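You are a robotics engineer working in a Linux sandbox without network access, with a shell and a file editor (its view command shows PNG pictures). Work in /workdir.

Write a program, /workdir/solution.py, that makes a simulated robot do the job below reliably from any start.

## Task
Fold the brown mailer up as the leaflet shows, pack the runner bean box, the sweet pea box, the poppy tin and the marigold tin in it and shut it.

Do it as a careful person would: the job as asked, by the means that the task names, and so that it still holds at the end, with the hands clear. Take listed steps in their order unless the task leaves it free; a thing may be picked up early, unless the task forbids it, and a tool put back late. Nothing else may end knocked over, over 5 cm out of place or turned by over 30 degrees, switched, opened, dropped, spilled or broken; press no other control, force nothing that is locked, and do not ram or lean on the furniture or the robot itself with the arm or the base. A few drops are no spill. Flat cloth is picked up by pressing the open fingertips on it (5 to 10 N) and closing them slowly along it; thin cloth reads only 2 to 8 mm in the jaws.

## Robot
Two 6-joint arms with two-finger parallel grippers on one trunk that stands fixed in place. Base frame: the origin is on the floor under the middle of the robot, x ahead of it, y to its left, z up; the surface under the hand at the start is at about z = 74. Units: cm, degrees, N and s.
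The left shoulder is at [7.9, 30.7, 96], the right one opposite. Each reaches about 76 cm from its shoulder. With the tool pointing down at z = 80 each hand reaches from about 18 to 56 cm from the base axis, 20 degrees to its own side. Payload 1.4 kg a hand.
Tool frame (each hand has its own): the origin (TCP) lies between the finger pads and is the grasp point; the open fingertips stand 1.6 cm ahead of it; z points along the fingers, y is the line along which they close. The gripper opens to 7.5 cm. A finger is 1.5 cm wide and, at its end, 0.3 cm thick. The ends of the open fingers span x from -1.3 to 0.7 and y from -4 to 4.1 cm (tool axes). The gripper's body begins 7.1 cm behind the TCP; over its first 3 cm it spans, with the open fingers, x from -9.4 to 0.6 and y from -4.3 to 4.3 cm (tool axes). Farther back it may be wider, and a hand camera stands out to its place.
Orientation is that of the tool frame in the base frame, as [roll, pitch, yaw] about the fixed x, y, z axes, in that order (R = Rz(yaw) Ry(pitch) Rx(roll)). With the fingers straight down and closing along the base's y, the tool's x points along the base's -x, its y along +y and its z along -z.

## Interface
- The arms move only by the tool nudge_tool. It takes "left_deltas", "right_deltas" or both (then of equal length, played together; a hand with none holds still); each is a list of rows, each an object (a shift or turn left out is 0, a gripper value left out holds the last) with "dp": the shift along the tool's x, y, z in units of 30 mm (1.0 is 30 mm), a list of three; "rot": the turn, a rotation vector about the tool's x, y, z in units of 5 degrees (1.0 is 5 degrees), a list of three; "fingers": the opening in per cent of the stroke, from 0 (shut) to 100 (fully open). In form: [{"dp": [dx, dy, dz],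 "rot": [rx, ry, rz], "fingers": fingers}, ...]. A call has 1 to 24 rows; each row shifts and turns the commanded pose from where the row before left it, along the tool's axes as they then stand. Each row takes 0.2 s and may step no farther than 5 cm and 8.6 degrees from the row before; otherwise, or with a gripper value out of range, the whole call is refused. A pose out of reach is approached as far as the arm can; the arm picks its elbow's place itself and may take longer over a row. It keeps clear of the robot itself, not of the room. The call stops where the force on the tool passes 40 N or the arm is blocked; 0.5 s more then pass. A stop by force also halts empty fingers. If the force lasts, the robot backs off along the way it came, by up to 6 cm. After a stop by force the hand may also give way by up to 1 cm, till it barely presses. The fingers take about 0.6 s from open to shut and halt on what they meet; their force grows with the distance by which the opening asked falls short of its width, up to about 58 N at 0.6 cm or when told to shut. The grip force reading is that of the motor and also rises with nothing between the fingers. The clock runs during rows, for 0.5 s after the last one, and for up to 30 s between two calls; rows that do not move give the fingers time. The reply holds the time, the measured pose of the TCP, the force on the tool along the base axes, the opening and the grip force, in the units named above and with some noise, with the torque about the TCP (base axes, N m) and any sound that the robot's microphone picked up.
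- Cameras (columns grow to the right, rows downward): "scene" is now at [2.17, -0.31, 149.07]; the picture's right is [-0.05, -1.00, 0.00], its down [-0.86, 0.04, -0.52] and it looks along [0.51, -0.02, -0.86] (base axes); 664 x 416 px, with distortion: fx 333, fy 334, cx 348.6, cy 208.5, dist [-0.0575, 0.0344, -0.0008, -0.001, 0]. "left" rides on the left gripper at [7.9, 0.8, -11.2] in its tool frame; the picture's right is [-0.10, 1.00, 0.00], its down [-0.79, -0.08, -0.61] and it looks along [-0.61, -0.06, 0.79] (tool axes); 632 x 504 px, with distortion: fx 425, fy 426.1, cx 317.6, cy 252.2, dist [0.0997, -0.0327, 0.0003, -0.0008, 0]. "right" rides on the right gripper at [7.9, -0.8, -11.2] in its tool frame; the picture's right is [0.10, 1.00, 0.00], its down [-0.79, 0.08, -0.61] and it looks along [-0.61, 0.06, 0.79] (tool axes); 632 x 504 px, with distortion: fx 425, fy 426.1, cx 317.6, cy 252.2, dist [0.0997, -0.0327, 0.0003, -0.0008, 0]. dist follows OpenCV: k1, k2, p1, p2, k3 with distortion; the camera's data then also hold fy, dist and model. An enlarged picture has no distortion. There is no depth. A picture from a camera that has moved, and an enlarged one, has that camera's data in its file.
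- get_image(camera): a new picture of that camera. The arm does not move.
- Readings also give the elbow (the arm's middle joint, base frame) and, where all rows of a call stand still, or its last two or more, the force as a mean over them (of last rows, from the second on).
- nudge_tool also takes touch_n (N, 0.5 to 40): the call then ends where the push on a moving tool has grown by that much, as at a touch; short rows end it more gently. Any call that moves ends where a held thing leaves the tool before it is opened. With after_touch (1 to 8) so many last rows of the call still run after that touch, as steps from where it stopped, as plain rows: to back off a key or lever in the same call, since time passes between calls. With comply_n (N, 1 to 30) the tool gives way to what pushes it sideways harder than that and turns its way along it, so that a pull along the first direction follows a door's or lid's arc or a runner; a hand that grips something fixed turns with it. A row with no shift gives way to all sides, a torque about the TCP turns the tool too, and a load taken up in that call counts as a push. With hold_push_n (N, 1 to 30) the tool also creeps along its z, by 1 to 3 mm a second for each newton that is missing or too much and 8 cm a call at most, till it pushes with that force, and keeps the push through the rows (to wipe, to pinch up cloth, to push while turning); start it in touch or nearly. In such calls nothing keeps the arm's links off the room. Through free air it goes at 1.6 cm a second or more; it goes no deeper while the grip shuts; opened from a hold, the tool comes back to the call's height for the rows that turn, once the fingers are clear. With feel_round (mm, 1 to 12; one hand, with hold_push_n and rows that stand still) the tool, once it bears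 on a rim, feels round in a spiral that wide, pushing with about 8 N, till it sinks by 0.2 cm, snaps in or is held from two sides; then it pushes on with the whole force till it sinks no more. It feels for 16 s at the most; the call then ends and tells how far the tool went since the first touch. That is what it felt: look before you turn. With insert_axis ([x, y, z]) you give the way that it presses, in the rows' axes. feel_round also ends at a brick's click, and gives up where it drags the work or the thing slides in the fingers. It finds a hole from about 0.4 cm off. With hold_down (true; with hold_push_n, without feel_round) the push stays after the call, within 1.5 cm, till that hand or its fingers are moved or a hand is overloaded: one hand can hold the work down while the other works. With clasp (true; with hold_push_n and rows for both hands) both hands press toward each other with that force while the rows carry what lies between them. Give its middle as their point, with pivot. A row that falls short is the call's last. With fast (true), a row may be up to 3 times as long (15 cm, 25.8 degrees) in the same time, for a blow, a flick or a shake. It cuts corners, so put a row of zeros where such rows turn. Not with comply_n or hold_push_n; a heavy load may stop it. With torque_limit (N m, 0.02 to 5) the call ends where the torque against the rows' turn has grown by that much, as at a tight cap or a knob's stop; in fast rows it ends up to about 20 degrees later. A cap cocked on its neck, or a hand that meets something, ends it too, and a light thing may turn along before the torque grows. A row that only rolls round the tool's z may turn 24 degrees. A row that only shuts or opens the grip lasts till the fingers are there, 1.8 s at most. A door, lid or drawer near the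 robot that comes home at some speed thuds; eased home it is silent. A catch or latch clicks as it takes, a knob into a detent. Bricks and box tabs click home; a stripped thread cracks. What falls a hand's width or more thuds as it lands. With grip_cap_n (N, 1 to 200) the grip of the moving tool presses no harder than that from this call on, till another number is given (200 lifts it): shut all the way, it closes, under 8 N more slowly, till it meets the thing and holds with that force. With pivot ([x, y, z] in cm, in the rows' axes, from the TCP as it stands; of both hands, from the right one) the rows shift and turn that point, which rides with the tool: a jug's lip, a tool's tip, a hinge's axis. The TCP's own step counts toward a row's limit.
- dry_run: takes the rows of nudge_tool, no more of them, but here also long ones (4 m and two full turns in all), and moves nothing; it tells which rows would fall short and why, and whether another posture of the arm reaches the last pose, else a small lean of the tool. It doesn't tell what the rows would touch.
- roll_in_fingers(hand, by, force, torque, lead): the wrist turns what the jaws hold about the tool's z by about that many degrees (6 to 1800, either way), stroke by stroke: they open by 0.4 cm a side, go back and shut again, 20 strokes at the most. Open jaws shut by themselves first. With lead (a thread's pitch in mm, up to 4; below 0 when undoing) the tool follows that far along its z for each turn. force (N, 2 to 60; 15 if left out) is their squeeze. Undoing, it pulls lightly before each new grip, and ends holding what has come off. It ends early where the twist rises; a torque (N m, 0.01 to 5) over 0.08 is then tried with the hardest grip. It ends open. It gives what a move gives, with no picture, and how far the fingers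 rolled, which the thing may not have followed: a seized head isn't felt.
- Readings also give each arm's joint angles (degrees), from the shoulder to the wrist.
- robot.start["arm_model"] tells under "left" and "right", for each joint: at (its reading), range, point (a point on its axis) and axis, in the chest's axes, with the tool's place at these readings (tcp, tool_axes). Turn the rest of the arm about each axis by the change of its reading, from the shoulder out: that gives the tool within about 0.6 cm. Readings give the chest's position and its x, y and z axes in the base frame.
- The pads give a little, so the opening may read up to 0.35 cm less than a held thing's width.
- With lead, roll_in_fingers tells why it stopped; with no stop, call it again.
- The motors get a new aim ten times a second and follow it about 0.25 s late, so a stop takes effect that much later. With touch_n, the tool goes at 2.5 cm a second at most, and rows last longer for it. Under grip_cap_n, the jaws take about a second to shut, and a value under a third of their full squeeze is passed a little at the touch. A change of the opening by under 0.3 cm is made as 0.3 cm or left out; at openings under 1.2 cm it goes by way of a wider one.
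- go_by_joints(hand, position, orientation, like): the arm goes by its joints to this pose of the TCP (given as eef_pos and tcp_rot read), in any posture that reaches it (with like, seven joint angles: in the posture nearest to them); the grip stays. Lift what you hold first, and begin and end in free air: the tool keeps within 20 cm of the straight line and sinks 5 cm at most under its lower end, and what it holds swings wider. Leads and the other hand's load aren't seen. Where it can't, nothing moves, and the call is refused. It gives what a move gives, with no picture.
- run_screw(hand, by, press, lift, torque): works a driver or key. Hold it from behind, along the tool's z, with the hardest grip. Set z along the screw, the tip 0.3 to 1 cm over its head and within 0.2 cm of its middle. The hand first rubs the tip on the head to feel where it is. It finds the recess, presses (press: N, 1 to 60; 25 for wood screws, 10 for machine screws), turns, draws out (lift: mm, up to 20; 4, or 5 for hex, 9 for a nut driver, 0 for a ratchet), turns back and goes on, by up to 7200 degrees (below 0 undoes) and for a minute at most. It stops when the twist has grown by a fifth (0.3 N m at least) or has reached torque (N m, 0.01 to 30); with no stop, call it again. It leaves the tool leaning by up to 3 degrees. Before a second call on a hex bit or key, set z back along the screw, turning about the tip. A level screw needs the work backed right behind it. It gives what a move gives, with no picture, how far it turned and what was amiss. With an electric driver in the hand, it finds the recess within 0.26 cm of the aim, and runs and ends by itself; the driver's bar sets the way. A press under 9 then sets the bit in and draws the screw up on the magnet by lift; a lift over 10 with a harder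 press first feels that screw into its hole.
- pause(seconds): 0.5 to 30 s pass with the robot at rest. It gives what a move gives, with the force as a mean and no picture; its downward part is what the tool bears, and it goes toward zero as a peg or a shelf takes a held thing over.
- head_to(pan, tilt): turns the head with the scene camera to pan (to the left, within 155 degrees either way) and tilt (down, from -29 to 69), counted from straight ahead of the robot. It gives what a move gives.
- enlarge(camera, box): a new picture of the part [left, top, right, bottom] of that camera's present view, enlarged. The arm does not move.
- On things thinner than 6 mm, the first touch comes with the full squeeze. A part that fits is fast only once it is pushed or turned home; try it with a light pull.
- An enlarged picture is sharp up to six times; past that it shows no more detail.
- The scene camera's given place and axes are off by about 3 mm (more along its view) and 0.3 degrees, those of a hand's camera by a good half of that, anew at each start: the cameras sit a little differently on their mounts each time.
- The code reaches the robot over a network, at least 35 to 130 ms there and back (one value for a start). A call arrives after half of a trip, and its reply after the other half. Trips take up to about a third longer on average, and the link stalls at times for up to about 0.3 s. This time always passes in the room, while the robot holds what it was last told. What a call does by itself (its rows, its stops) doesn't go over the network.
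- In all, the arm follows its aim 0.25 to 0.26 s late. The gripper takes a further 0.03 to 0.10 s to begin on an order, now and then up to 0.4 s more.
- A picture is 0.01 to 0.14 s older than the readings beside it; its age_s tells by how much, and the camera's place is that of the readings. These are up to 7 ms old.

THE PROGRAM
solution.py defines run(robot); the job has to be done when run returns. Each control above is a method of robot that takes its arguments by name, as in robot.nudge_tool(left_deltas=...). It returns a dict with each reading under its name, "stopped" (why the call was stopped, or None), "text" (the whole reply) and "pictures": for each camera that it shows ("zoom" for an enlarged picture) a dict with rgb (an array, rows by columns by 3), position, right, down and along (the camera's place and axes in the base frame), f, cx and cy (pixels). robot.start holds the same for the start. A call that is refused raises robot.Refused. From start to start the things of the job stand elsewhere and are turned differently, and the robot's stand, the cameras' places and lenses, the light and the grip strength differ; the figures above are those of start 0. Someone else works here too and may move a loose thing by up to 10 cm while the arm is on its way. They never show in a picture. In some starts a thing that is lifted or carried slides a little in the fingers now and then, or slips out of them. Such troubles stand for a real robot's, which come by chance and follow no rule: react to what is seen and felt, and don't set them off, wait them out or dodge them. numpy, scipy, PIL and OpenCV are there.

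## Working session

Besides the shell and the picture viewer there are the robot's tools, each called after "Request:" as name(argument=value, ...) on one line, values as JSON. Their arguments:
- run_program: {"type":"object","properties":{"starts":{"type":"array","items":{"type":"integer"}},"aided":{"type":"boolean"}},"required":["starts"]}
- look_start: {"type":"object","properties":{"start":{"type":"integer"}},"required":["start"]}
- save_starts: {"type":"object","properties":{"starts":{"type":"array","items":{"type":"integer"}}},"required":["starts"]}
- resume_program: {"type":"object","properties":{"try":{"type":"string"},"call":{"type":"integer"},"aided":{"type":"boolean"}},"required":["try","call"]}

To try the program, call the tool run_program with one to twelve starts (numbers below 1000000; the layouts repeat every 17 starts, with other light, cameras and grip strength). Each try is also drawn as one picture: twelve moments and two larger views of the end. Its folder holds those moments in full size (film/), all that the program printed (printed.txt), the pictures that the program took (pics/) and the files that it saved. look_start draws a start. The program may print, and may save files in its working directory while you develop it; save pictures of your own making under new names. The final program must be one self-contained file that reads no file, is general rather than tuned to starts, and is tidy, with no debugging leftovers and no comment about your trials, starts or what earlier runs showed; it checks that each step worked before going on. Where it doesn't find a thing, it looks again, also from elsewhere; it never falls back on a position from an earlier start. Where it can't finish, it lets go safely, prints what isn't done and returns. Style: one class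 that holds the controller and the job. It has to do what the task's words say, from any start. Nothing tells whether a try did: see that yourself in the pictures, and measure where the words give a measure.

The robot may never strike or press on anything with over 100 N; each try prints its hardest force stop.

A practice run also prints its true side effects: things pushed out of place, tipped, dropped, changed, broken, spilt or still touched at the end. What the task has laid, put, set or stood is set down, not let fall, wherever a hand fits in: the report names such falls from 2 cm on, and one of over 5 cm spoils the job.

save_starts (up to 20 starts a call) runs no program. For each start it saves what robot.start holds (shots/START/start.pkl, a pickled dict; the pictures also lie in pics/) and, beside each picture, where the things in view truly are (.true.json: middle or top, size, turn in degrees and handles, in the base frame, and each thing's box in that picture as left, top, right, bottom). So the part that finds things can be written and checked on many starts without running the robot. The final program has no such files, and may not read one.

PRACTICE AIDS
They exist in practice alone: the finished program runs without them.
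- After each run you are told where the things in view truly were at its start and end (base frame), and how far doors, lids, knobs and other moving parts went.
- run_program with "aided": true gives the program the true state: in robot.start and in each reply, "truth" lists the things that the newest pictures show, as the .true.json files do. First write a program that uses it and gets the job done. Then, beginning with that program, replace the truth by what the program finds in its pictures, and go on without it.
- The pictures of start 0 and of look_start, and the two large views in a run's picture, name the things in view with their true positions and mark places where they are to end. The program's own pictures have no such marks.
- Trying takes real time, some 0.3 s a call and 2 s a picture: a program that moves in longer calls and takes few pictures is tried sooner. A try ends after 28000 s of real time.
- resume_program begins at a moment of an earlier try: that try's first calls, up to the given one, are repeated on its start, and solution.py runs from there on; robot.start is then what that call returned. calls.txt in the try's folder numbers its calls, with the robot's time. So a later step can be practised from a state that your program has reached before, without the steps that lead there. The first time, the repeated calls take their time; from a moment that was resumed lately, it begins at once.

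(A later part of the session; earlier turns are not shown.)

```bash
cd /workdir; cat src/f_fold.py src/h_lid.py
```

```text
    # ----- Folding: the front and back walls -----

    def tool(self, toward_u, toward_v, camera_side=(0, -1)):
        """Tool axes with the fingers down, but tilted by these angles toward +u and +v."""
        slope = np.tan(np.radians([toward_u, toward_v]))
        return self.axes @ frame(np.r_[slope, -1], vec(*camera_side, 0))

    def on(self, panel, u, v, angles, axes=None, opening=None, press=0.0, shove=0.0, off=0.4):
        """A waypoint on a panel's outer face, at the place that is (u, v) in the flat blank.

        The panel is pressed the way that it folds, and shoved toward its crease.
        """
        rotation, shift = folded({**self.angles, "floor": 0, **angles})[panel]
        push = rotation @ np.r_[-shove * vec(*PANELS[panel].way), press]
        return Waypoint(self.at(*(rotation @ vec(u, v, -off) + shift)), axes, opening, self.axes @ push)

    @staticmethod
    def by_pad(point, outward):
        """The same waypoint for the pad of one open finger: the one on the outward side."""
        across = point.axes[:, 1] * np.sign(point.axes[:, 1] @ outward)
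        return point._replace(tip=point.tip - across * point.opening / 2)

    def pinning(self, u, v, axes, force):
        """Waypoints that come down on flat card and pin it to the table."""
        return [(self.at(u, v, 1.6), axes, 0), (self.at(u, v, 0.5), axes, 0, -force * Z)]

    def lift_edge(self, hand, edge, angles, shove):
        """Swing flat card up by the friction of a pad on its edge; anew and harder if it slips off."""
        for shove in shove + np.arange(4):
            self.go({hand: [edge(5, 1.2), edge(0, 1, -3)]})
            self.go({hand: [edge(0, 0, -4, shove), edge(0, 0, -2, shove), edge(0, 0, -2, shove)]}, step=1)
            self.go({hand: [edge(a, 0, min(a / 4, 2.5), shove) for a in angles]}, step=1)
            give = self.tip(hand, self.command[hand])[0] - self.aim[hand].tip
            self.st("lift %d lag %.2f" % (shove, self.lag(hand) @ give / (give @ give)), hand)
            if self.lag(hand) @ give < 0.55 * give @ give:
                return self.go({hand: [edge(0.7 * angles[-1], shove=0.4 * shove), edge(0.45 * angles[-1], 0.3),
                                       edge(0.45 * angles[-1], 3)]}, step=1.5)
            self.go({hand: [edge(angles[-1], 2)]})
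        raise Interrupted("the card slipped off the finger")

    def raise_walls(self):
        """With the lid to one side: crease the front and back walls so that they stay up."""
        rear, fore = HANDS if self.axes[1, 1] > 0 else HANDS[::-1]
        near = -np.sign(self.axes[0, 0])
        u = 3 * near * (1 if self.origin[0] > 35.5 else -1)

        def lean(angle):
            return frame(vec(0, -near * sin(angle), -cos(angle)), -X)

        def swung(angle, radius):
            return self.at(u, 5.65 + radius * cos(angle), radius * sin(angle))

        def edge(angle, beyond=0.0, lift=0.0, shove=0.0):
            push = self.axes @ turn(X, -angle) @ vec(0, shove, lift)
            point = Waypoint(swung(180 - angle, 17.1 + beyond), self.tool(0, 5, (near, 0)), 7.5, push)
            return self.by_pad(point, -self.axes[:, 1])

        def front(angle, press=0.0, shove=0.0, off=0.4):
            return self.on("front", u, -10.15, {"front": angle}, lean(54 + angle / 12), 0, press, shove, off)

        def back(angle, press=0.0, off=0.4):
            return self.on("back", u, 11.4, {"back": angle}, lean(-56), 0, press, off=off)

        rest = max(self.angles["back"], 6)
        if self.angles["front"] < 14:
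            # A little fold in the back crease leaves both ends of the blank off the table.
            self.go({rear: self.way_to(rear, self.at(u, 7.5, 8), lean(-50), 0) + self.pinning(u, 7.5, lean(-50), 18),
                     fore: self.way_to(fore, *edge(25, 3)[:3])})
            self.lift_edge(fore, edge, (3, 8, 16, 26, 35), 12)
            self.st("rocked")
            to_floor = [(self.at(u, 7.5, 0.5), None), (self.at(u, 7, 3), lean(-34)), (self.at(u, 0, 3), None)]
        else:
            self.go({rear: self.way_to(rear, self.at(u, 1, 9), lean(-34), 0),
                     fore: self.way_to(fore, self.at(u, -17, 9), lean(8), 0)})
            to_floor = [(self.at(u, 0, 3), None)]
        # The shut fingers slide under the front wall and fold it over.
        self.go({fore: [(self.at(u, -16, 7), lean(8), 0), (self.at(u, -15, 3), lean(54)), (self.at(u, -13, 0.65), None)]})
        self.st("ramp", fore)
        self.go({fore: [(self.at(u, -9.6, 0.65), None)]}, step=1.2)
        self.go({rear: to_floor})
        self.go({rear: [(self.at(u, 0, 0.5), None, 0, -18 * Z)]}, step=1)
        self.go({fore: [front(a, 6.5) for a in (15, 30, 50, 70, 90, 110, 125, 138)]}, step=1.5)
        self.go({fore: [front(144, 9), front(145, 12, 5)]})
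        self.st("front over", fore)
        if self.tip(fore)[0][2] < TABLE + 1.1:
            raise Interrupted("the front wall was missed")
        # The folded front wall pins the mailer while the other hand goes round behind the lid.
        low = max(rest - 12, 0)
        self.go({rear: [(self.at(u, 0.3, 0.5), None), (self.at(u, 3, 6), None), (swung(rest + 12, 25.5), None),
                        (swung(low + 7, 25), lean(-56)), (swung(low + 1.5, 23.7), None)]})
        self.st("ramp", rear)
        self.go({rear: [(swung(low + 1.8, 21), None), (swung(low + 3, 20), None)]}, step=1.2)
        self.go({rear: [(swung(a, radius), lean(-tilt)) for a, radius, tilt in (
            (10, 20, 58), (20, 19.8, 64), (30, 19.5, 68), (40, 18.5, 68), (50, 16, 68), (58, 13, 66), (67, 10, 62),
            (78, 7, 58)) if a > low] + [back(a, 5.5) for a in (100, 120, 132, 142)]}, step=2)
        self.st("back over", rear, fore)
        self.go({fore: [front(145, 11, 3)], rear: [back(146, 8)]})
        for _ in range(2):
            self.robot.pause(seconds=22)
        self.st("pressed", rear, fore)
        self.go({fore: [front(140, 8, 4)], rear: [back(a, off=0.5) for a in (135, 110, 85, 55)]
                 + [(self.at(u, 17, 5), lean(-50))]}, step=1.5)
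        self.go({fore: [front(a, off=0.5) for a in (135, 110, 80, 55)] + [(self.at(u, -14, 6), lean(40))]}, step=2)
        self.angles.update(floor=0, front=86, back=83)

    def carry_plan(self, origin, yaw):
        """The hand and the waypoints that take the mailer by its front wall farthest toward a pose."""
        spin = wrap(yaw - turn_of(self.axes)[2])
        wall, _ = folded(self.angles)["front"]
        card, plans = KDTree(self.card_points()), []
        for hand, u, side, lean in product(HANDS, (-6, -3, 3, 6), (1, -1), (-25, 0, 25)):
            if (self.chain[hand]["point"][0] - self.origin) @ self.axes[:, 1] > -5:
                continue
            axes = self.axes @ wall @ turn(Z, lean) @ frame(Y, side * X)
            tip = self.on("front", u, -8.6, {}, off=0).tip
            way, angles = [], self.reach(hand, tip - 3 * axes[:, 2], axes)
            for part in np.linspace(0, 1, 9):
                swing, place = turn(Z, part * spin), self.origin + part * (origin - self.origin)
                pose = place + swing @ (tip - self.origin), swing @ axes
                if angles is None or (angles := self.reach(hand, *pose, angles)) is None:
                    break
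                centres, radii = (balls[-9:] for balls in self.arm_balls(hand, angles, 0))
                if np.min(card.query(self.origin + (centres - place) @ swing)[0] - radii) < 1.2:
                    break
                way.append(Waypoint(*pose))
                cost = abs(u) + abs(lean) / 5 + way[0].tip[1] * SIDE[hand] - 50 * len(way)
                plans.append((cost, hand, way[:], place, swing @ self.axes))
        if not plans:
            raise Unfinished("the front wall is out of reach")
        return min(plans, key=lambda plan: plan[0])[1:]

    def facing_place(self):
        """Where the mailer is to stand while its front wall faces the robot."""
        x = min(max(40.3, self.top[:, 0].min() + 8), self.leaflet[:, 0].min() - 17.5)
        return vec(x, self.middle, TABLE)

    def is_facing(self, slack=1.0):
        return (np.linalg.norm(self.origin - self.facing_place()) < 2 * slack
                and abs(wrap(turn_of(self.axes)[2] + 90)) < 6 * slack)

    def carry(self):
        """Take the mailer by its front wall and turn it to face the robot, as far as one grip goes."""
        hand, way, origin, axes = self.carry_plan(self.facing_place(), -90)
        first, last = way[0], way[-1]
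        self.log("carry", hand, len(way))
        self.go({hand: self.way_to(hand, first.tip - 7 * first.axes[:, 2], first.axes, 4) + [first]})
        self.go({hand: [(None, None, 0)]}, grip_cap_n=20)
        self.go({hand: [(point.tip + 0.4 * Z, point.axes) for point in way] + [last]}, step=2, swing=5)
        self.origin, self.axes = origin, axes
        self.go({hand: [(None, None, 3), (None, None, 3), (last.tip - 7 * last.axes[:, 2], None)]},
                grip_cap_n=200)

    # ----- Folding: the ears and the sides -----

    def pin_floor(self, hand, u, force=16):
        """Reach into the mailer and pin its floor."""
        axes = self.tool(-30 * SIDE[hand], 27)
        self.go({hand: self.way_to(hand, self.at(u, -0.7, 1.6) - 10 * axes[:, 2], axes, 0)
                 + self.pinning(u, -0.7, axes, force)})

    def unpin(self, hand):
        tip, axes = self.aim[hand][:2]
        self.go({hand: [(tip, axes), (tip - 12 * axes[:, 2], axes)]})

    def ears_out(self, hand):
        return [ear for ear in ("back", "front") if self.angles[f"{hand} {ear} ear"] < 87]

    def fold_ears(self, hand):
        """Bend the ears of one side well past square, so that they stay turned in."""
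        side, other = SIDE[hand], OTHER[hand]
        # The ear's angle, and how far the hand leans out, leans to the robot and is rolled there.
        leans = {"back": ([0, 60, 90, 145], [50, 45, 40, 25], [0, 15, 28, 38], [0, 0, 0, 0]),
                 "front": ([0, 60, 90, 145], [15, 30, 35, 38], [22, 16, 10, 0], [2.4, 0.9, 0.3, 0])}
        self.pin_floor(other, -2 * side)
        for ear in self.ears_out(hand):
            name, (stages, out, back, aside) = f"{hand} {ear} ear", leans[ear]
            v, most, outside = (7.8, 157, 19) if ear == "back" else (-7.8, 144, 13.8)

            def behind(angle, press=0.0, u=13.8):
                axes = self.tool(-side * np.interp(angle, stages, out), np.interp(angle, stages, back),
                                 (side * np.interp(angle, stages, aside), -1))
                return self.on(name, side * u, v, {name: angle}, axes, 0, press)

            start = self.angles[name] - (18 if self.angles[name] < 20 else 30)
            first = behind(start, u=outside)
            self.go({hand: self.way_to(hand, first.tip + 8 * Z, first.axes, 0) + [first, behind(start)]})
            self.angles[name] = 95
            self.go({hand: [behind(a, min(a / 10, 2.3)) for a in (0, 25, 50, 75, 100, 120, 140, most) if a > start]},
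                    step=1.5)
            self.robot.pause(seconds=14)
            self.st(name, hand)
            self.go({hand: [behind(a) for a in (135, 115, 95, 65)]}, step=1)
            self.go({hand: [(self.at(side * 16, np.sign(v) * 3, 7), None)]})
        self.unpin(other)

    def square_walls(self, hand):
        """Nudge the back and front walls upright, from where folding the ears has left them."""
        side = SIDE[hand]

        def back(angle, press=0.0, u=8.3):
            return self.on("back", side * u, 9.4, {"back": angle}, self.tool(-62 * side, -6), 0, press, off=0.9)

        def front(angle, press=0.0):
            return self.on("front", side * 4, -9.6, {"front": angle}, self.tool(-25 * side, 25, (side, -1)), 0, press)

        self.go({hand: self.way_to(hand, self.at(side * 19, 3, 7), back(0).axes, 0) + [back(50, u=16), back(50)]})
        self.go({hand: [back(70), back(92, 3.5)]}, step=1)
        self.go({hand: [back(90), back(70)]}, step=0.5)
        self.go({hand: [back(65, u=16), (self.at(side * 17, -4, 9), front(0).axes), (front(45).tip + 7 * Z, None),
                        front(45)]})
        self.go({hand: [front(70), front(91, 2)]}, step=1)
        self.go({hand: [front(70)]}, step=0.6)
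        self.go({hand: [(front(55).tip + 8 * Z, None)]})
        self.angles.update(front=85, back=85)
        self.st("square")

    def bend(self, hand):
        """How far a side's inner wall is bent from its outer wall."""
        return self.angles[hand + " top"] + self.angles[hand + " inner"]

    def on_inner(self, hand, outer, bend, u, *more, **named):
        """A waypoint on a side's inner wall, with the outer wall up and the two bent so far."""
        angles = {f"{hand} outer": outer, f"{hand} top": bend / 2, f"{hand} inner": bend / 2}
        return self.on(f"{hand} inner", SIDE[hand] * u, 0, angles, *more, **named)

    def curl_side(self, hand):
        """Bend the end of a side's flat strip up a little, and slide the shut fingers under it."""
        side = SIDE[hand]

        def edge(bend, beyond=0.0, lift=0.0, shove=0.0):
            point = self.on_inner(hand, 0, bend, 22.1 + beyond, self.tool(-12 * side, 3), 2.8, lift, shove, off=0.14)
            return self.by_pad(point, side * self.axes[:, 0])

        self.go({hand: self.way_to(hand, *edge(50, 4)[:3])})
        self.lift_edge(hand, edge, (5, 12, 25, 40, 54, 66), 8)
        self.go({hand: [(self.at(side * 25, 0, 6), None), (self.at(side * 25, 0, 6), self.tool(-54 * side, 10), 0),
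                        (self.at(side * 23.6, 0, 0.75), None)]})
        self.st("ramp", hand)
        self.go({hand: [(self.at(side * 21.3, 0, 0.75), None), (self.at(side * 20.1, 0, 1.1), None)]}, step=0.8)

    def roll_side(self, hand):
        """Stand a side's outer wall up against the ears, and turn its inner wall in over them."""
        side, outer, bend = SIDE[hand], self.angles[hand + " outer"], max(self.bend(hand), 35)

        def behind(outer, bend, lean, opening, press=0.0, u=19.8, off=0.2):
            point = self.on_inner(hand, outer, bend, u, self.tool(-side * lean, 22), opening, press, off=off)
            return self.by_pad(point, -side * self.axes[:, 0])

        rise = [(a, bend, lean, opening) for a, lean, opening in (
            (0, 48, 0), (15, 45, 1.5), (40, 38, 5), (65, 33, 7.5), (90, 30, 7.5)) if a > outer - 15]
        if outer < 15:
            self.curl_side(hand)
        else:
            self.go({hand: self.way_to(hand, *behind(outer, bend, *rise[0][2:], off=2.5)[:3])})
        self.go({hand: [behind(*stage, 2) for stage in rise]}, step=0.8)
        self.st("up", hand)
        self.go({OTHER[hand]: [self.aim[OTHER[hand]]._replace(push=-13 * Z)],
                 hand: [behind(90, *stage) for stage in (
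                     (60, 30, 7.5, 4), (90, 22, 7.5, 3.5, 20.3), (115, 14, 7, 3.5, 20.6)) if stage[0] > bend - 25]},
                step=1)
        self.st("over", hand)

    def lock_side(self, hand):
        """Roll a side's wall over, pinch it flat and push its two tabs home in the floor."""
        side, upright = SIDE[hand], self.tool(0, 22)
        inward = -side * self.axes[:, 0]
        self.pin_floor(OTHER[hand], side, 22)
        if self.angles[hand + " outer"] > 80:
            self.go({hand: self.way_to(hand, self.at(side * 8, -3, 10), upright, 7)
                     + [(self.at(side * 8, 0, 2.8), upright)]})
        else:
            if not self.locked and min(self.angles["front"], self.angles["back"]) < 84:
                self.square_walls(hand)
            self.roll_side(hand)
        self.angles.update({f"{hand} {part}": angle for part, angle in LOCKED_SIDE.items()})
        for gap, w, down in ((4.6, 2.8, 2), (3.2, 1.6, 4), (2.3, 1.1, 4)):
            self.go({hand: [(self.at(side * (10.2 - gap / 2), 0, w), upright, gap, 2 * inward - down * Z)]}, step=0.6)
            self.sl("gap %.1f" % gap, hand)
        pinch = Waypoint(self.at(side * 9.6, 0, 1.8), upright, 0, 2 * inward)
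        for _ in range(3):
            # The hard pinch brings the tabs over their slots, and the light one lets them sink in.
            for cap in (200, 4, 10):
                self.go({hand: [pinch] * 3}, step=0.3, grip_cap_n=cap)
            self.sl("pinched", hand)
            if not 0.6 < self.gap(hand) < 1.6:
                raise Interrupted("the side wall is not between the fingers")
            for down in (9, 14, 19):
                if self.clicks < 2 and self.tip(hand)[0][2] > TABLE + 0.8:
                    self.go({hand: [pinch._replace(push=pinch.push - down * Z)]})
                    self.sl("  down %d" % down, hand)
            if self.clicks >= 2:
                break
            self.go({hand: [pinch._replace(opening=1.5, tip=pinch.tip + 0.5 * Z)] * 2})
        self.go({hand: [pinch, pinch._replace(opening=3), pinch._replace(opening=3)]}, grip_cap_n=200)
        self.go({hand: [(self.at(side * 9.5, -3, 10), None)]})
        self.unpin(OTHER[hand])
        if self.clicks >= 2:
            self.press_side(hand)

    def press_side(self, hand):
        """Press a rolled side wall right down on its tabs."""
        side = SIDE[hand]
        top = Waypoint(self.at(side * 9.7, 0, 6.1), self.tool(-8 * side, 20, (side, 0)), 0)
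        self.go({hand: self.way_to(hand, top.tip + 3 * Z, top.axes, 0) + [top]})
        for down in (12, 22):
            self.go({hand: [top._replace(push=-down * Z)]})
            self.sl("  pressed %d" % down, hand)
        self.go({hand: [top, (top.tip + 3 * Z, None)]})

    # ----- Shutting -----

    def square_up(self):
        """Clasp the locked mailer by its ends and slide it back to face the robot."""
        def ends(out, push=0.0):
            return {hand: Waypoint(self.at(side * (10.8 + out), 0, 3), self.tool(-52 * side, 20, (side, 0)), 7.5,
                                   -push * side * self.axes[:, 0]) for hand, side in SIDE.items()}

        self.go({hand: self.way_to(hand, *point[:3]) for hand, point in ends(3.5).items()})
        self.go({hand: [ends(0)[hand], ends(0, 6)[hand]] for hand in HANDS}, step=1)
        self.axes = self.axes @ turn(Z, np.clip(wrap(-90 - turn_of(self.axes)[2]), -25, 25))
        self.origin = self.facing_place()
        self.go({hand: [ends(0, 6)[hand], ends(0)[hand], ends(3.5)[hand]] for hand in HANDS}, step=1, swing=3)

    def astride(self, hand, panel, u, v, angles, lean, opening, back=0.0):
        """A waypoint with a finger on each face of a panel, the hand leaning out to its own side."""
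        rotation, _ = folded({**self.angles, **angles})[panel]
        inward = Y if panel == "front" else -Y
        axes = self.axes @ rotation @ turn(Z, SIDE[hand] * lean * inward[1]) @ frame(inward, SIDE[hand] * X)
        point = self.on(panel, SIDE[hand] * u, v, angles, axes, opening, off=0)
        return point._replace(tip=point.tip - back * axes[:, 2])

    def grip_card(self, hand, point, approach):
        """Come up to a panel from the given side and grip it."""
        self.go({hand: self.way_to(hand, point.tip + approach, point.axes, point.opening) + [point]})
        self.go({hand: [(None, None, 0)]})
        self.st("gripped %.2f" % self.gap(hand), hand)
        if not 0.1 < self.gap(hand) < 0.5:
            raise Interrupted("the card is not between the fingers")

    def hold_front(self, hand):
        """Grip the front wall above the packs, and press the mailer on the table by it."""
        self.grip_card(hand, self.astride(hand, "front", 4.7, -9.7, {}, 55, 3), 5 * Z)
        self.go({hand: [self.aim[hand]._replace(push=-9 * Z)]})

    def leave_front(self, hand):
        tip, axes = self.aim[hand][:2]
        self.go({hand: [(tip, axes, 0)] * 2 + [(tip, axes, 2.5)] * 3 + [(tip + 5 * Z, axes)]})

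    def crease_wing(self, hand):
        """Bend a wing in as far as the fingers have room, then pinch it flat on the lid so that it stays square."""
        name = hand + " wing"

        def wing(angle, opening=0, back=0.0):
            return self.astride(hand, name, 11.7, 17.5, {name: angle}, 60, opening, back)

        def lid(u, opening, behind, push=0.0):
            point = self.astride(hand, "lid", u, 17, {}, 63, opening)
            ahead = self.axes @ folded(self.angles)["lid"][0][:, 2]
            return point._replace(tip=point.tip + (opening / 2 - behind) * ahead,
                                  push=-push * SIDE[hand] * self.axes[:, 0])

        self.face_robot()
        first = self.angles[name]
        self.hold_front(OTHER[hand])
        if first < 55:
            self.grip_card(hand, wing(first, 5), -5 * wing(first).axes[:, 2])
            self.angles[name] = 62
            self.go({hand: [wing(angle) for angle in range(10, 116, 15) if angle > first]}, swing=7.6)
            self.st("twisted", *HANDS)
            self.robot.pause(seconds=12)
            self.go({hand: [wing(angle) for angle in (105, 90, 75, 61)]}, swing=7.6)
            self.go({hand: [wing(61, 3), wing(61, 3, 5), lid(14.5, 4.4, 1.5)]})
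        else:
            self.go({hand: self.way_to(hand, *lid(14.5, 4.4, 1.5)[:3])})
        self.st("wing free", hand)
        self.angles[name] = 96
        self.go({hand: [lid(*stage) for stage in ((11, 4.4, 1.5, 1), (8.4, 4.4, 1.5, 4), (7.5, 3.7, 0.8, 4),
                                                  (5.8, 2.8, 0.6, 2), (5.6, 1.1, 0.35), (5.6, 1.1, 0.35))]}, step=0.8)
        self.st("wing pinched %.2f" % self.gap(hand), *HANDS)
        self.robot.pause(seconds=14)
        self.go({hand: [lid(u, 3.4, 0.8) for u in (5.6, 9, 13)]}, step=1.5)
        self.leave_front(OTHER[hand])

    def crease_flap(self):
        """Bend the tuck flap in, but only so far that it will spring out against the front wall."""
        def flap(lid, angle, opening=0, back=0.0):
            return self.astride("right", "flap", 4, 24.3, {"lid": lid, "flap": angle}, 45, opening, back)

        self.face_robot()
        angle = self.angles["flap"]
        first = flap(self.angles["lid"], angle, 5)
        self.hold_front("left")
        self.grip_card("right", first, -5 * first.axes[:, 2])
        self.angles["flap"] = 48
        self.go({"right": [flap(-a / 8, a) for a in range(15, 91, 15) if a > angle]}, swing=6)
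        self.st("twisted", *HANDS)
        self.robot.pause(seconds=14)
        self.go({"right": [flap(-4, 75), flap(0, 55), flap(0, 52, 3), flap(0, 52, 3, 8)]}, swing=6)
        self.leave_front("left")

    def tuck(self):
        """One hand stands behind the back wall; the other swings the lid down by its flap.

        While the front finger bends the flap in past the rim, the rear one keeps the lid from rising.
        """
        def flap(lid, angle, opening=6.0, press=0.0, off=0.25):
            point = self.on("flap", 1.3, 25.8, {"lid": lid, "flap": angle}, self.tool(18, 27, (-1, 0)),
                            opening, press, off=off)
            return self.by_pad(point, -self.axes[:, 1])

        def top(lid, press, opening=7):
            point = self.on("lid", 1, 19.3, {"lid": lid}, self.tool(18, 8, (-1, 0)), opening, press, off=0.3)
            return self.by_pad(point, self.axes[:, 1])

        def stop(push=0.0, u=0.9, v=6.7):
            return Waypoint(self.at(u, v, 3.5), self.tool(-58, -7), 0, -push * self.axes[:, 1])

        self.face_robot()
        start, bent = self.angles["lid"], self.angles["flap"]
        self.go({"right": self.way_to("right", stop(u=16, v=7).tip + 5 * Z, stop().axes, 0)
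                 + [stop(u=11, v=7.9), stop(v=7.9), stop()],
                 "left": self.way_to("left", *flap(start, bent, off=4)[:3]) + [flap(start, bent, off=1)]})
        self.st("ready", *HANDS)
        self.angles.update(lid=91, flap=88)
        for lid, angle, opening, press, push in ((10, 62, 6, 2, 0), (30, 72, 6, 2.5, 0), (44, 80, 5.8, 3.5, 0),
                                                 (50, 90, 4.3, 5, 2), (55, 114, 4.1, 8, 4), (69, 112, 4.1, 7, 4)):
            if lid > start - 8:
                self.go({"left": [flap(lid, angle, opening, press)], "right": [stop(push)]}, step=1.2)
                self.st("lid %d %d" % (lid, angle), *HANDS)
        self.go({"left": [top(72, 4, 4.2), top(74, 4)], "right": [stop(2), stop()]}, step=1)
        self.st("taken", *HANDS)
        self.go({"left": [top(90, force) for force in (4, 8, 14, 18)]}, step=1)
        self.st("pressed", "left")
        self.robot.pause(seconds=6)
        self.go({"left": [top(90, 0), top(50, 0)], "right": [stop(v=7.9), stop(u=11, v=7.9)]}, step=1.5)
```

```bash
cd /workdir; sed -n 1,66p src/b_motion.py; cat src/c_vision.py
```

```text
class MailerJob:
    """The controller of the two arms, and the job."""

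    def __init__(self, robot):
        self.robot = robot
        self.reply = robot.start
        self.chain, self.camera_seat = {}, {}
        for hand in HANDS:
            model = robot.start["arm_model"][hand]
            chest = np.array(robot.start["chest position"])
            self.chain[hand] = dict(
                at=np.array(model["at"])[JOINTS], range=np.array(model["range"])[JOINTS],
                point=np.array(model["point"])[JOINTS] + chest,
                axis=np.array([unit(model["axis"][j]) for j in JOINTS]),
                tcp=model["tcp"] + chest,
                axes=Rotation.from_matrix(np.transpose(model["tool_axes"])).as_matrix())
            tcp, axes = self.reading(hand)
            position, view = camera_pose(robot.start["pictures"][hand])
            self.camera_seat[hand] = axes.T @ (position - tcp), axes.T @ view
        self.lens = {hand: robot.start["pictures"][hand] for hand in HANDS}
        self.errors = {hand: ERROR_MEAN.copy() for hand in HANDS}
        self.command = {hand: self.reading(hand) for hand in HANDS}
        self.aim = {hand: Waypoint(*self.tip(hand)) for hand in HANDS}
        self.astray = False  # whether a cut move has left the commanded poses unknown
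        self.clicks = 0
        self.scene_fix = np.zeros(3), np.eye(3)
        self.origin, self.axes, self.angles = None, None, dict.fromkeys(PANELS, 0.0)
        self.seen = None  # the mailer's state at the last look
        self.locked = []  # the hands on whose sides the walls are locked
        self.overview, self.top, self.leaflet = None, None, None
        self.middle = 0.0  # y of the place where the work is done
        self.packs = {}  # those on the table
        self.packed = {}  # those in the mailer, and how high their tops are

    # ----- Kinematics -----

    def forward(self, hand, angles):
        """TCP, tool axes, and the joints' points and axes, by the nominal model."""
        chain = self.chain[hand]
        rotation, shift = np.eye(3), np.zeros(3)
        points, axes = [], []
        for point, axis, angle in zip(chain["point"], chain["axis"], angles - chain["at"]):
            points.append(rotation @ point + shift)
            axes.append(rotation @ axis)
            rotation = rotation @ turn(axis, angle)
            shift = points[-1] - rotation @ point
        return (rotation @ chain["tcp"] + shift, rotation @ chain["axes"],
                np.array(points), np.array(axes))

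    def inverse(self, hand, tcp, axes, guess=None):
        """Joint angles for a pose, and by how many degrees they stay within their ranges."""
        chain = self.chain[hand]
        angles = EASY_POSTURE if guess is None else guess
        for _ in range(40):
            now, now_axes, points, joint_axes = self.forward(hand, angles)
            miss = np.r_[tcp - now, 15 * cv2.Rodrigues(axes @ now_axes.T)[0].ravel()]
            if np.linalg.norm(miss) < 0.01:
                low, high = chain["range"].T
                return angles, min(np.min(angles - low), np.min(high - angles))
            jacobian = np.vstack([np.cross(joint_axes, now - points).T, 15 * joint_axes.T])
            step = np.degrees(np.linalg.solve(jacobian.T @ jacobian + (0.3 + miss @ miss) * np.eye(6),
                                              jacobian.T @ miss))
            angles = angles + step * min(1, 25 / np.abs(step).max())
            angles[2] = max(angles[2], 1)
        return angles, -10 * np.linalg.norm(miss)

    # ----- Seeing the flat blank -----

    def scene(self, points=None, margin=3.0):
        """A picture from the head, enlarged round the given points."""
        shift, rotation = self.scene_fix

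        def mended(picture):
            position, view = camera_pose(picture)
            return posed(picture, position + shift, rotation @ view)

        if points is None:
            self.overview = self.robot.get_image(camera="scene")["pictures"]["scene"]
            return mended(self.overview)
        corners = np.reshape(points, (-1, 1, 3)) + margin * np.vstack([np.eye(3), -np.eye(3)])
        pixels = project(mended(self.overview), corners.reshape(-1, 3))
        size = vec(*self.overview["rgb"].shape[1::-1])
        box = np.r_[np.clip(pixels.min(0), 0, size - 40), np.clip(pixels.max(0), 40, size)]
        reply = self.robot.enlarge(camera="scene", box=[int(b) for b in box])
        return mended(reply["pictures"]["zoom"])

    def hand_view(self, hand):
        picture = self.robot.get_image(camera=hand)["pictures"][hand]
        return posed(picture, *self.true_camera(hand, *self.true_pose(hand, self.joints(hand))))

    @staticmethod
    def colours(picture):
        """Masks of the card and of the table, and every pixel's hue without the colour cast."""
        logs = np.log(cv2.GaussianBlur(picture["rgb"].astype(np.float32), (0, 0), 0.8) + 4)
        hue = logs[..., :2] - logs[..., 1:]
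        some, centre = hue[::4, ::4].reshape(-1, 2), TABLE_HUE
        for radius in (0.12, 0.09, 0.06, 0.05):
            near = np.linalg.norm(some - centre, axis=1) < radius
            if near.sum() > 100:
                centre = some[near].mean(0)
        hue = hue - 0.8 * (centre - TABLE_HUE)
        table = np.linalg.norm(hue - TABLE_HUE, axis=2) < 0.11
        card = np.all((hue > (0.06, 0.14)) & (hue < (0.33, 0.5)), axis=2)
        return card, table, hue

    def match_blank(self, picture, origin, axes, reach, turns, scale):
        """The blank's pose, near the given one, that best fits the picture's colours."""
        card, table, _ = self.colours(picture)
        half, span = int(30 * scale), int((30 + reach) * scale)
        middle = vec(0, 7, 0)
        grid = np.arange(-span, span + 1) / scale
        plane = np.dstack([*np.meshgrid(grid, grid), np.full((len(grid),) * 2, CARD)])
        seen = sample(card * 1.0 - table, project(picture, origin + (plane + middle) @ axes.T))
        found = []
        for angle in turns:
            shape = np.zeros((2 * half + 1,) * 2, np.uint8)
            corners = (OUTLINE - middle[:2]) @ turn(Z, angle)[:2, :2].T * scale + half
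            cv2.fillPoly(shape, [np.round(corners * 8).astype(np.int32)], 1, shift=3)
            pattern = 2.0 * shape - cv2.dilate(shape, np.ones((int(4 * scale) + 1,) * 2, np.uint8))
            fit = cv2.matchTemplate(seen, pattern.astype(np.float32), cv2.TM_CCORR)
            _, score, _, place = cv2.minMaxLoc(fit)
            found.append((score, angle, (vec(*place) - (span - half)) / scale))
        _, angle, shift = max(found, key=lambda f: f[0])
        turned = axes @ turn(Z, angle)
        return origin + axes @ (middle + np.r_[shift, 0]) - turned @ middle, turned

    @staticmethod
    def find_edges(picture, layers, points, normals, reach):
        """Look across each expected edge for the step from card to table."""
        red, card, table = layers
        pixels = project(picture, points)
        tangent = project(picture, points + 0.05 * np.cross(Z, normals)) - pixels
        across = tangent[:, ::-1] * (1, -1) / (np.linalg.norm(tangent, axis=1)[:, None] + 1e-9)
        outward = project(picture, points + 0.05 * normals) - pixels
        across *= np.sign(np.sum(across * outward, axis=1))[:, None]
        steps = np.arange(-reach - 6, reach + 6.01, 0.5)
        lines = (pixels[:, None] + steps[:, None] * across[:, None]).transpose(2, 0, 1)[::-1]
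        level = map_coordinates(red, lines, order=1, mode="nearest")
        on_card, on_table = (map_coordinates(mask, lines, order=0) for mask in (card, table))
        drop = np.pad(level[:, :-2] - level[:, 2:], ((0, 0), (1, 1)))
        k = np.arange(12, len(steps) - 12)
        score = drop[:, k] * (on_card[:, k - 5] & on_card[:, k - 9]
                              & (on_table[:, k + 5] | on_table[:, k + 8] | on_table[:, k + 12]))
        best, each = k[score.argmax(1)], np.arange(len(points))
        a, b, c = (drop[each, best + n] for n in (-1, 0, 1))
        offset = steps[best] + np.clip(0.25 * (a - c) / np.minimum(a - 2 * b + c, -1e-6), -0.5, 0.5)
        good = (score.max(1) > 6) & in_view(picture, pixels, 6)
        return good, pixels + offset[:, None] * across, across

    def fit_view(self, picture, origin, axes):
        """The camera's pose if the blank lies at the given one, and that pose's weight matrix."""
        card, table, _ = self.colours(picture)
        layers = cv2.GaussianBlur(picture["rgb"][..., 0].astype(np.float32), (0, 0), 0.7), card, table
        rough, rough_axes = self.match_blank(picture, origin, axes, 4, range(-8, 9, 2), 3)
        position, view = camera_pose(picture)
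        position = origin + axes @ rough_axes.T @ (position - rough)
        view = axes @ rough_axes.T @ view
        points, normals = map(np.vstack, zip(*[along_edges(p) for p in [OUTLINE] + SLOTS]))
        points, normals = origin + CARD * Z + points @ axes[:, :2].T, normals @ axes[:, :2].T

        def camera(x):
            return posed(picture, position + x[:3], turn(x[3:]) @ view)

        x = np.zeros(6)
        for reach in (25, 14, 7, 3, 2):
            good, edges, across = self.find_edges(camera(x), layers, points, normals, reach)
            if good.sum() < 60:
                return None
            fit = least_squares(
                lambda x: np.r_[np.sum((project(camera(x), points[good]) - edges[good])
                                       * across[good], axis=1), 0.1 * x],
                x, loss="cauchy", f_scale=max(reach / 5, 0.5))
            x = fit.x
        if np.mean(np.abs(fit.fun[:-6]) < 1) < 0.85:
            return None
        return camera_pose(camera(x)), fit.jac.T @ fit.jac

    def find_blank(self):
        """Locate the flat blank from the head; its known size also trues that camera."""
        for _ in range(3):
            origin, axes = self.match_blank(self.scene(), vec(36, 0, TABLE), np.eye(3), 32,
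                                            range(0, 360, 6), 1)
            picture = self.scene(origin + OUTLINE @ axes[:, :2].T, 2)
            origin, axes = self.match_blank(picture, origin, axes, 3, range(-6, 7), 3)
            fitted = self.fit_view(picture, origin, axes)
            if fitted is None:
                continue
            (position, view), _ = fitted
            given, given_view = camera_pose(picture)
            twist = turn(Z, turn_of(given_view @ view.T)[2])
            self.axes = twist @ axes
            self.origin = np.r_[(given + twist @ (origin - position))[:2], TABLE]
            if not self.scene_fix[0].any():
                self.scene_fix = (position - given)[2] * Z, twist @ view @ given_view.T
            self.seen = self.state()
            return
        raise Unfinished("the flat mailer was not found")

    # ----- Seeing the mailer as it is folded -----

    def state(self, **changes):
        return State(self.origin, self.axes, {**self.angles, **changes})

    def evidence(self, picture):
        """For each pixel: above 0 where it speaks for card, below 0 where it speaks against it."""
        def covered(polygon):
            rim = along_edges(polygon, 0.5)[0]
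            pixels = project(picture, np.c_[rim, np.full(len(rim), TABLE)])
            mask = np.zeros(picture["rgb"].shape[:2], np.uint8)
            return cv2.fillConvexPoly(mask, cv2.convexHull(pixels.astype(np.int32)), 1)

        (card, table, _), leaflet = self.colours(picture), covered(self.leaflet)
        against = np.where(table | leaflet, -1, -0.3)
        return (np.where(card, 1 - 0.7 * leaflet, against) * covered(self.top)).astype(np.float32)

    def refine(self, likeness, guess, loose, sizes):
        """The best state near a guess, and its score. Loose panels may be at any angle."""
        first = np.r_[0.0, 0, 0, [guess.angles[name] for name in PANELS]]
        spread = np.r_[3, 3, 10, [90 if name in loose else 12 for name in PANELS]]
        least = np.r_[[-np.inf] * 3, [-35 if re.search("ear|wing|lid|flap", name) else 0 for name in PANELS]]
        u, v, yaw, *rest = np.eye(len(first))
        bend = dict(zip(PANELS, rest))
        for hand in self.locked:
            for name in locked_side(hand):
                bend[name] *= 0
        bend["floor"] *= guess.angles["floor"] > 0
        ways = [0.1 * u, 0.1 * v, 0.4 * yaw, 0.4 * yaw + 0.1 * u, *bend.values(), bend["floor"] + bend["back"],
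                bend["back"] - 1.5 * bend["lid"], bend["lid"] - 3 * bend["flap"],
                0.1 * v - 0.5 * bend["back"] + bend["front"],
                *(bend[hand + " outer"] - 2 * bend[hand + " top"] for hand in HANDS)]

        def state(x):
            return State(guess.origin + guess.axes[:, :2] @ x[:2], guess.axes @ turn(Z, x[2]),
                         dict(zip(PANELS, x[3:])))

        def rated(x):
            x = np.maximum(x, least)
            return likeness(state(x)) - 3 * np.sum(np.log1p(((x - first) / spread) ** 2)), x

        def along(way, steps):
            tried = [rated(best[1] + step * way) for step in steps if way.any()]
            return max([best] + tried, key=lambda found: found[0])

        best = rated(first)
        for size in sizes:
            for _ in range(5):
                before = best
                for way in ways:
                    best = along(way, (-size, size))
                if best is before:
                    break
                best = along(best[1] - before[1], (0.5, 1, 2))
            for name in loose if size in (8, 2) else ():
                best = along(bend[name], np.arange(-28, 125, 4) - best[1] @ bend[name])
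        return best[0], state(best[1])

    def look(self, *outcomes):
        """Find the mailer's pose and angles: as believed, as last seen, or with one of these outcomes."""
        self.park()
        guesses = [self.state(), self.seen] + [self.state(**outcome) for outcome in outcomes]
        loose = [name for name in PANELS if np.ptp([guess.angles[name] for guess in guesses]) > 10]
        points = np.vstack([placed(panel_poses(guess), CORNERS) for guess in guesses])
        rng = np.random.default_rng(0)
        for margin in (2.5, 10, 20):
            picture = self.scene(points, margin)
            evidence = self.evidence(picture)
            score = likeness(picture, evidence)
            if margin > 5:
                strays = [State(origin + np.r_[rng.normal(0, margin / 2, 2), 0],
                                axes @ turn(Z, rng.normal(0, 2 * margin)), angles)
                          for origin, axes, angles in guesses for _ in range(500)]
                guesses = guesses + sorted(strays, key=score)[-4:]
            _, rough = max((self.refine(score, guess, loose, (8, 4)) for guess in guesses), key=lambda found: found[0])
            _, found = self.refine(score, rough, loose, (2, 1, 0.5))
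            shape = silhouette(picture, panel_poses(found))
            left_out = cv2.erode(np.uint8((evidence > 0.9) & (shape == 0)), np.ones((5, 5)))
            bare = cv2.erode(np.uint8(self.colours(picture)[1] & (shape == 1)), np.ones((5, 5)))
            misfit = (left_out.sum() + bare.sum()) / max(shape.sum(), 1)
            self.dev_look(picture, guesses, loose, found, misfit)
            if misfit < 0.02:
                self.origin, self.axes, self.angles = found
                self.seen = self.state()
                return
        raise Unfinished("the mailer was lost from sight")

    # ----- Calibrating the arms on the blank -----

    def is_free(self, hand, tip, axes, guess=None, floor=TABLE + 4):
        """Joint angles if the pose is in easy reach and clear of the table and the robot's stand."""
        tcp = tip - axes @ TIP
        camera, heel = tcp + axes @ (9, 0, -11), tcp + axes @ (-9, 0, -7)
        if min(camera[2], heel[2]) < floor + 2 or min(camera[0], heel[0]) < 23:
            return None
        angles, margin = self.inverse(hand, tcp, axes, guess)
        return angles if margin > 7 else None

    def calibration_poses(self, hand, count):
        """Varied poses from which the hand's camera sees much of the blank's outline."""
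        rng = np.random.default_rng(0)
        outline = self.origin + along_edges(OUTLINE, 1.0)[0] @ self.axes[:, :2].T
        poses = []
        for _ in range(3000):
            tip = vec(rng.uniform(30, 46), -SIDE[hand] * rng.uniform(-4, 26), rng.uniform(81, 87))
            axes = turn(np.r_[rng.uniform(-38, 38, 2), 0]) @ turn(Z, rng.uniform(-90, 90)) @ DOWN
            camera = posed(self.lens[hand], *self.true_camera(hand, tip - axes @ TIP, axes))
            pixels = project(camera, outline)
            pixels = pixels[in_view(camera, pixels, 10) & (pixels[:, 1] < 300)]
            if len(pixels) > 55 and np.sqrt(np.linalg.eigvalsh(np.cov(pixels.T))[0]) > 55:
                angles = self.is_free(hand, tip, axes)
                if angles is not None and np.all(np.abs(angles[3:] - (15, 90, 0)) < (60, 55, 85)):
                    poses.append((angles, tip, axes))
            if len(poses) == 60:
                break
        chosen = poses[:1]
        while len(chosen) < min(count, len(poses)):
            chosen.append(max(poses, key=lambda p: min(np.linalg.norm(p[0] - c[0]) for c in chosen)))
        return [pose[1:] for pose in sorted(chosen, key=lambda p: p[0][5])]

    def fit_errors(self, hand, views):
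        """Fit the arm's errors to views (joint angles, camera pose, weight). Gives the worst miss."""
        terms = []
        for angles, (position, view), weight in views:
            lever = np.eye(6)
            lever[:3, 3:] = np.radians(np.cross(np.eye(3), 16 * view[:, 2]).T)
            spread = lever @ np.linalg.inv(weight) @ lever.T + np.diag([0.05] * 3 + [0.1] * 3) ** 2
            terms.append((angles, self.gravity_torques(hand, angles), position, view, lever,
                          np.linalg.inv(np.linalg.cholesky(spread))))

        def misses(errors):
            out = [(errors - ERROR_MEAN) / ERROR_SPREAD]
            for angles, torques, position, view, lever, whiten in terms:
                pose = self.true_pose(hand, angles, errors, torques)
                at, axes = self.true_camera(hand, *pose, errors)
                spin = np.degrees(cv2.Rodrigues(axes @ view.T)[0].ravel())
                out.append(whiten @ lever @ np.r_[at - position, spin])
            return np.concatenate(out)

        fit = least_squares(misses, self.errors[hand], x_scale=10 * ERROR_SPREAD, max_nfev=8)
        self.errors[hand] = fit.x
        self.aim[hand] = Waypoint(*self.tip(hand, self.command[hand]))
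        return np.linalg.norm(fit.fun[len(ERROR_MEAN):].reshape(-1, 6), axis=1).max()

    def calibrate(self, hand):
        """Learn where the hand truly is, from its camera's views of the blank."""
        for count in (8, 10, 12):
            views = []
            for tip, axes in self.calibration_poses(hand, count):
                self.move({hand: [(tip, axes, 0), (tip, axes)]})
                if fitted := self.fit_view(self.hand_view(hand), self.origin, self.axes):
                    views.append((self.joints(hand), *fitted))
            self.park()
            before = self.origin
            self.find_blank()
            unmoved = np.linalg.norm(self.origin - before) < 0.15
            self.log("calibration", hand, len(views), (self.origin - before).round(2))
            if unmoved and len(views) >= 6 and self.fit_errors(hand, views) < 7:
                return
        raise Unfinished(f"the {hand} hand's camera did not make out the mailer")
```

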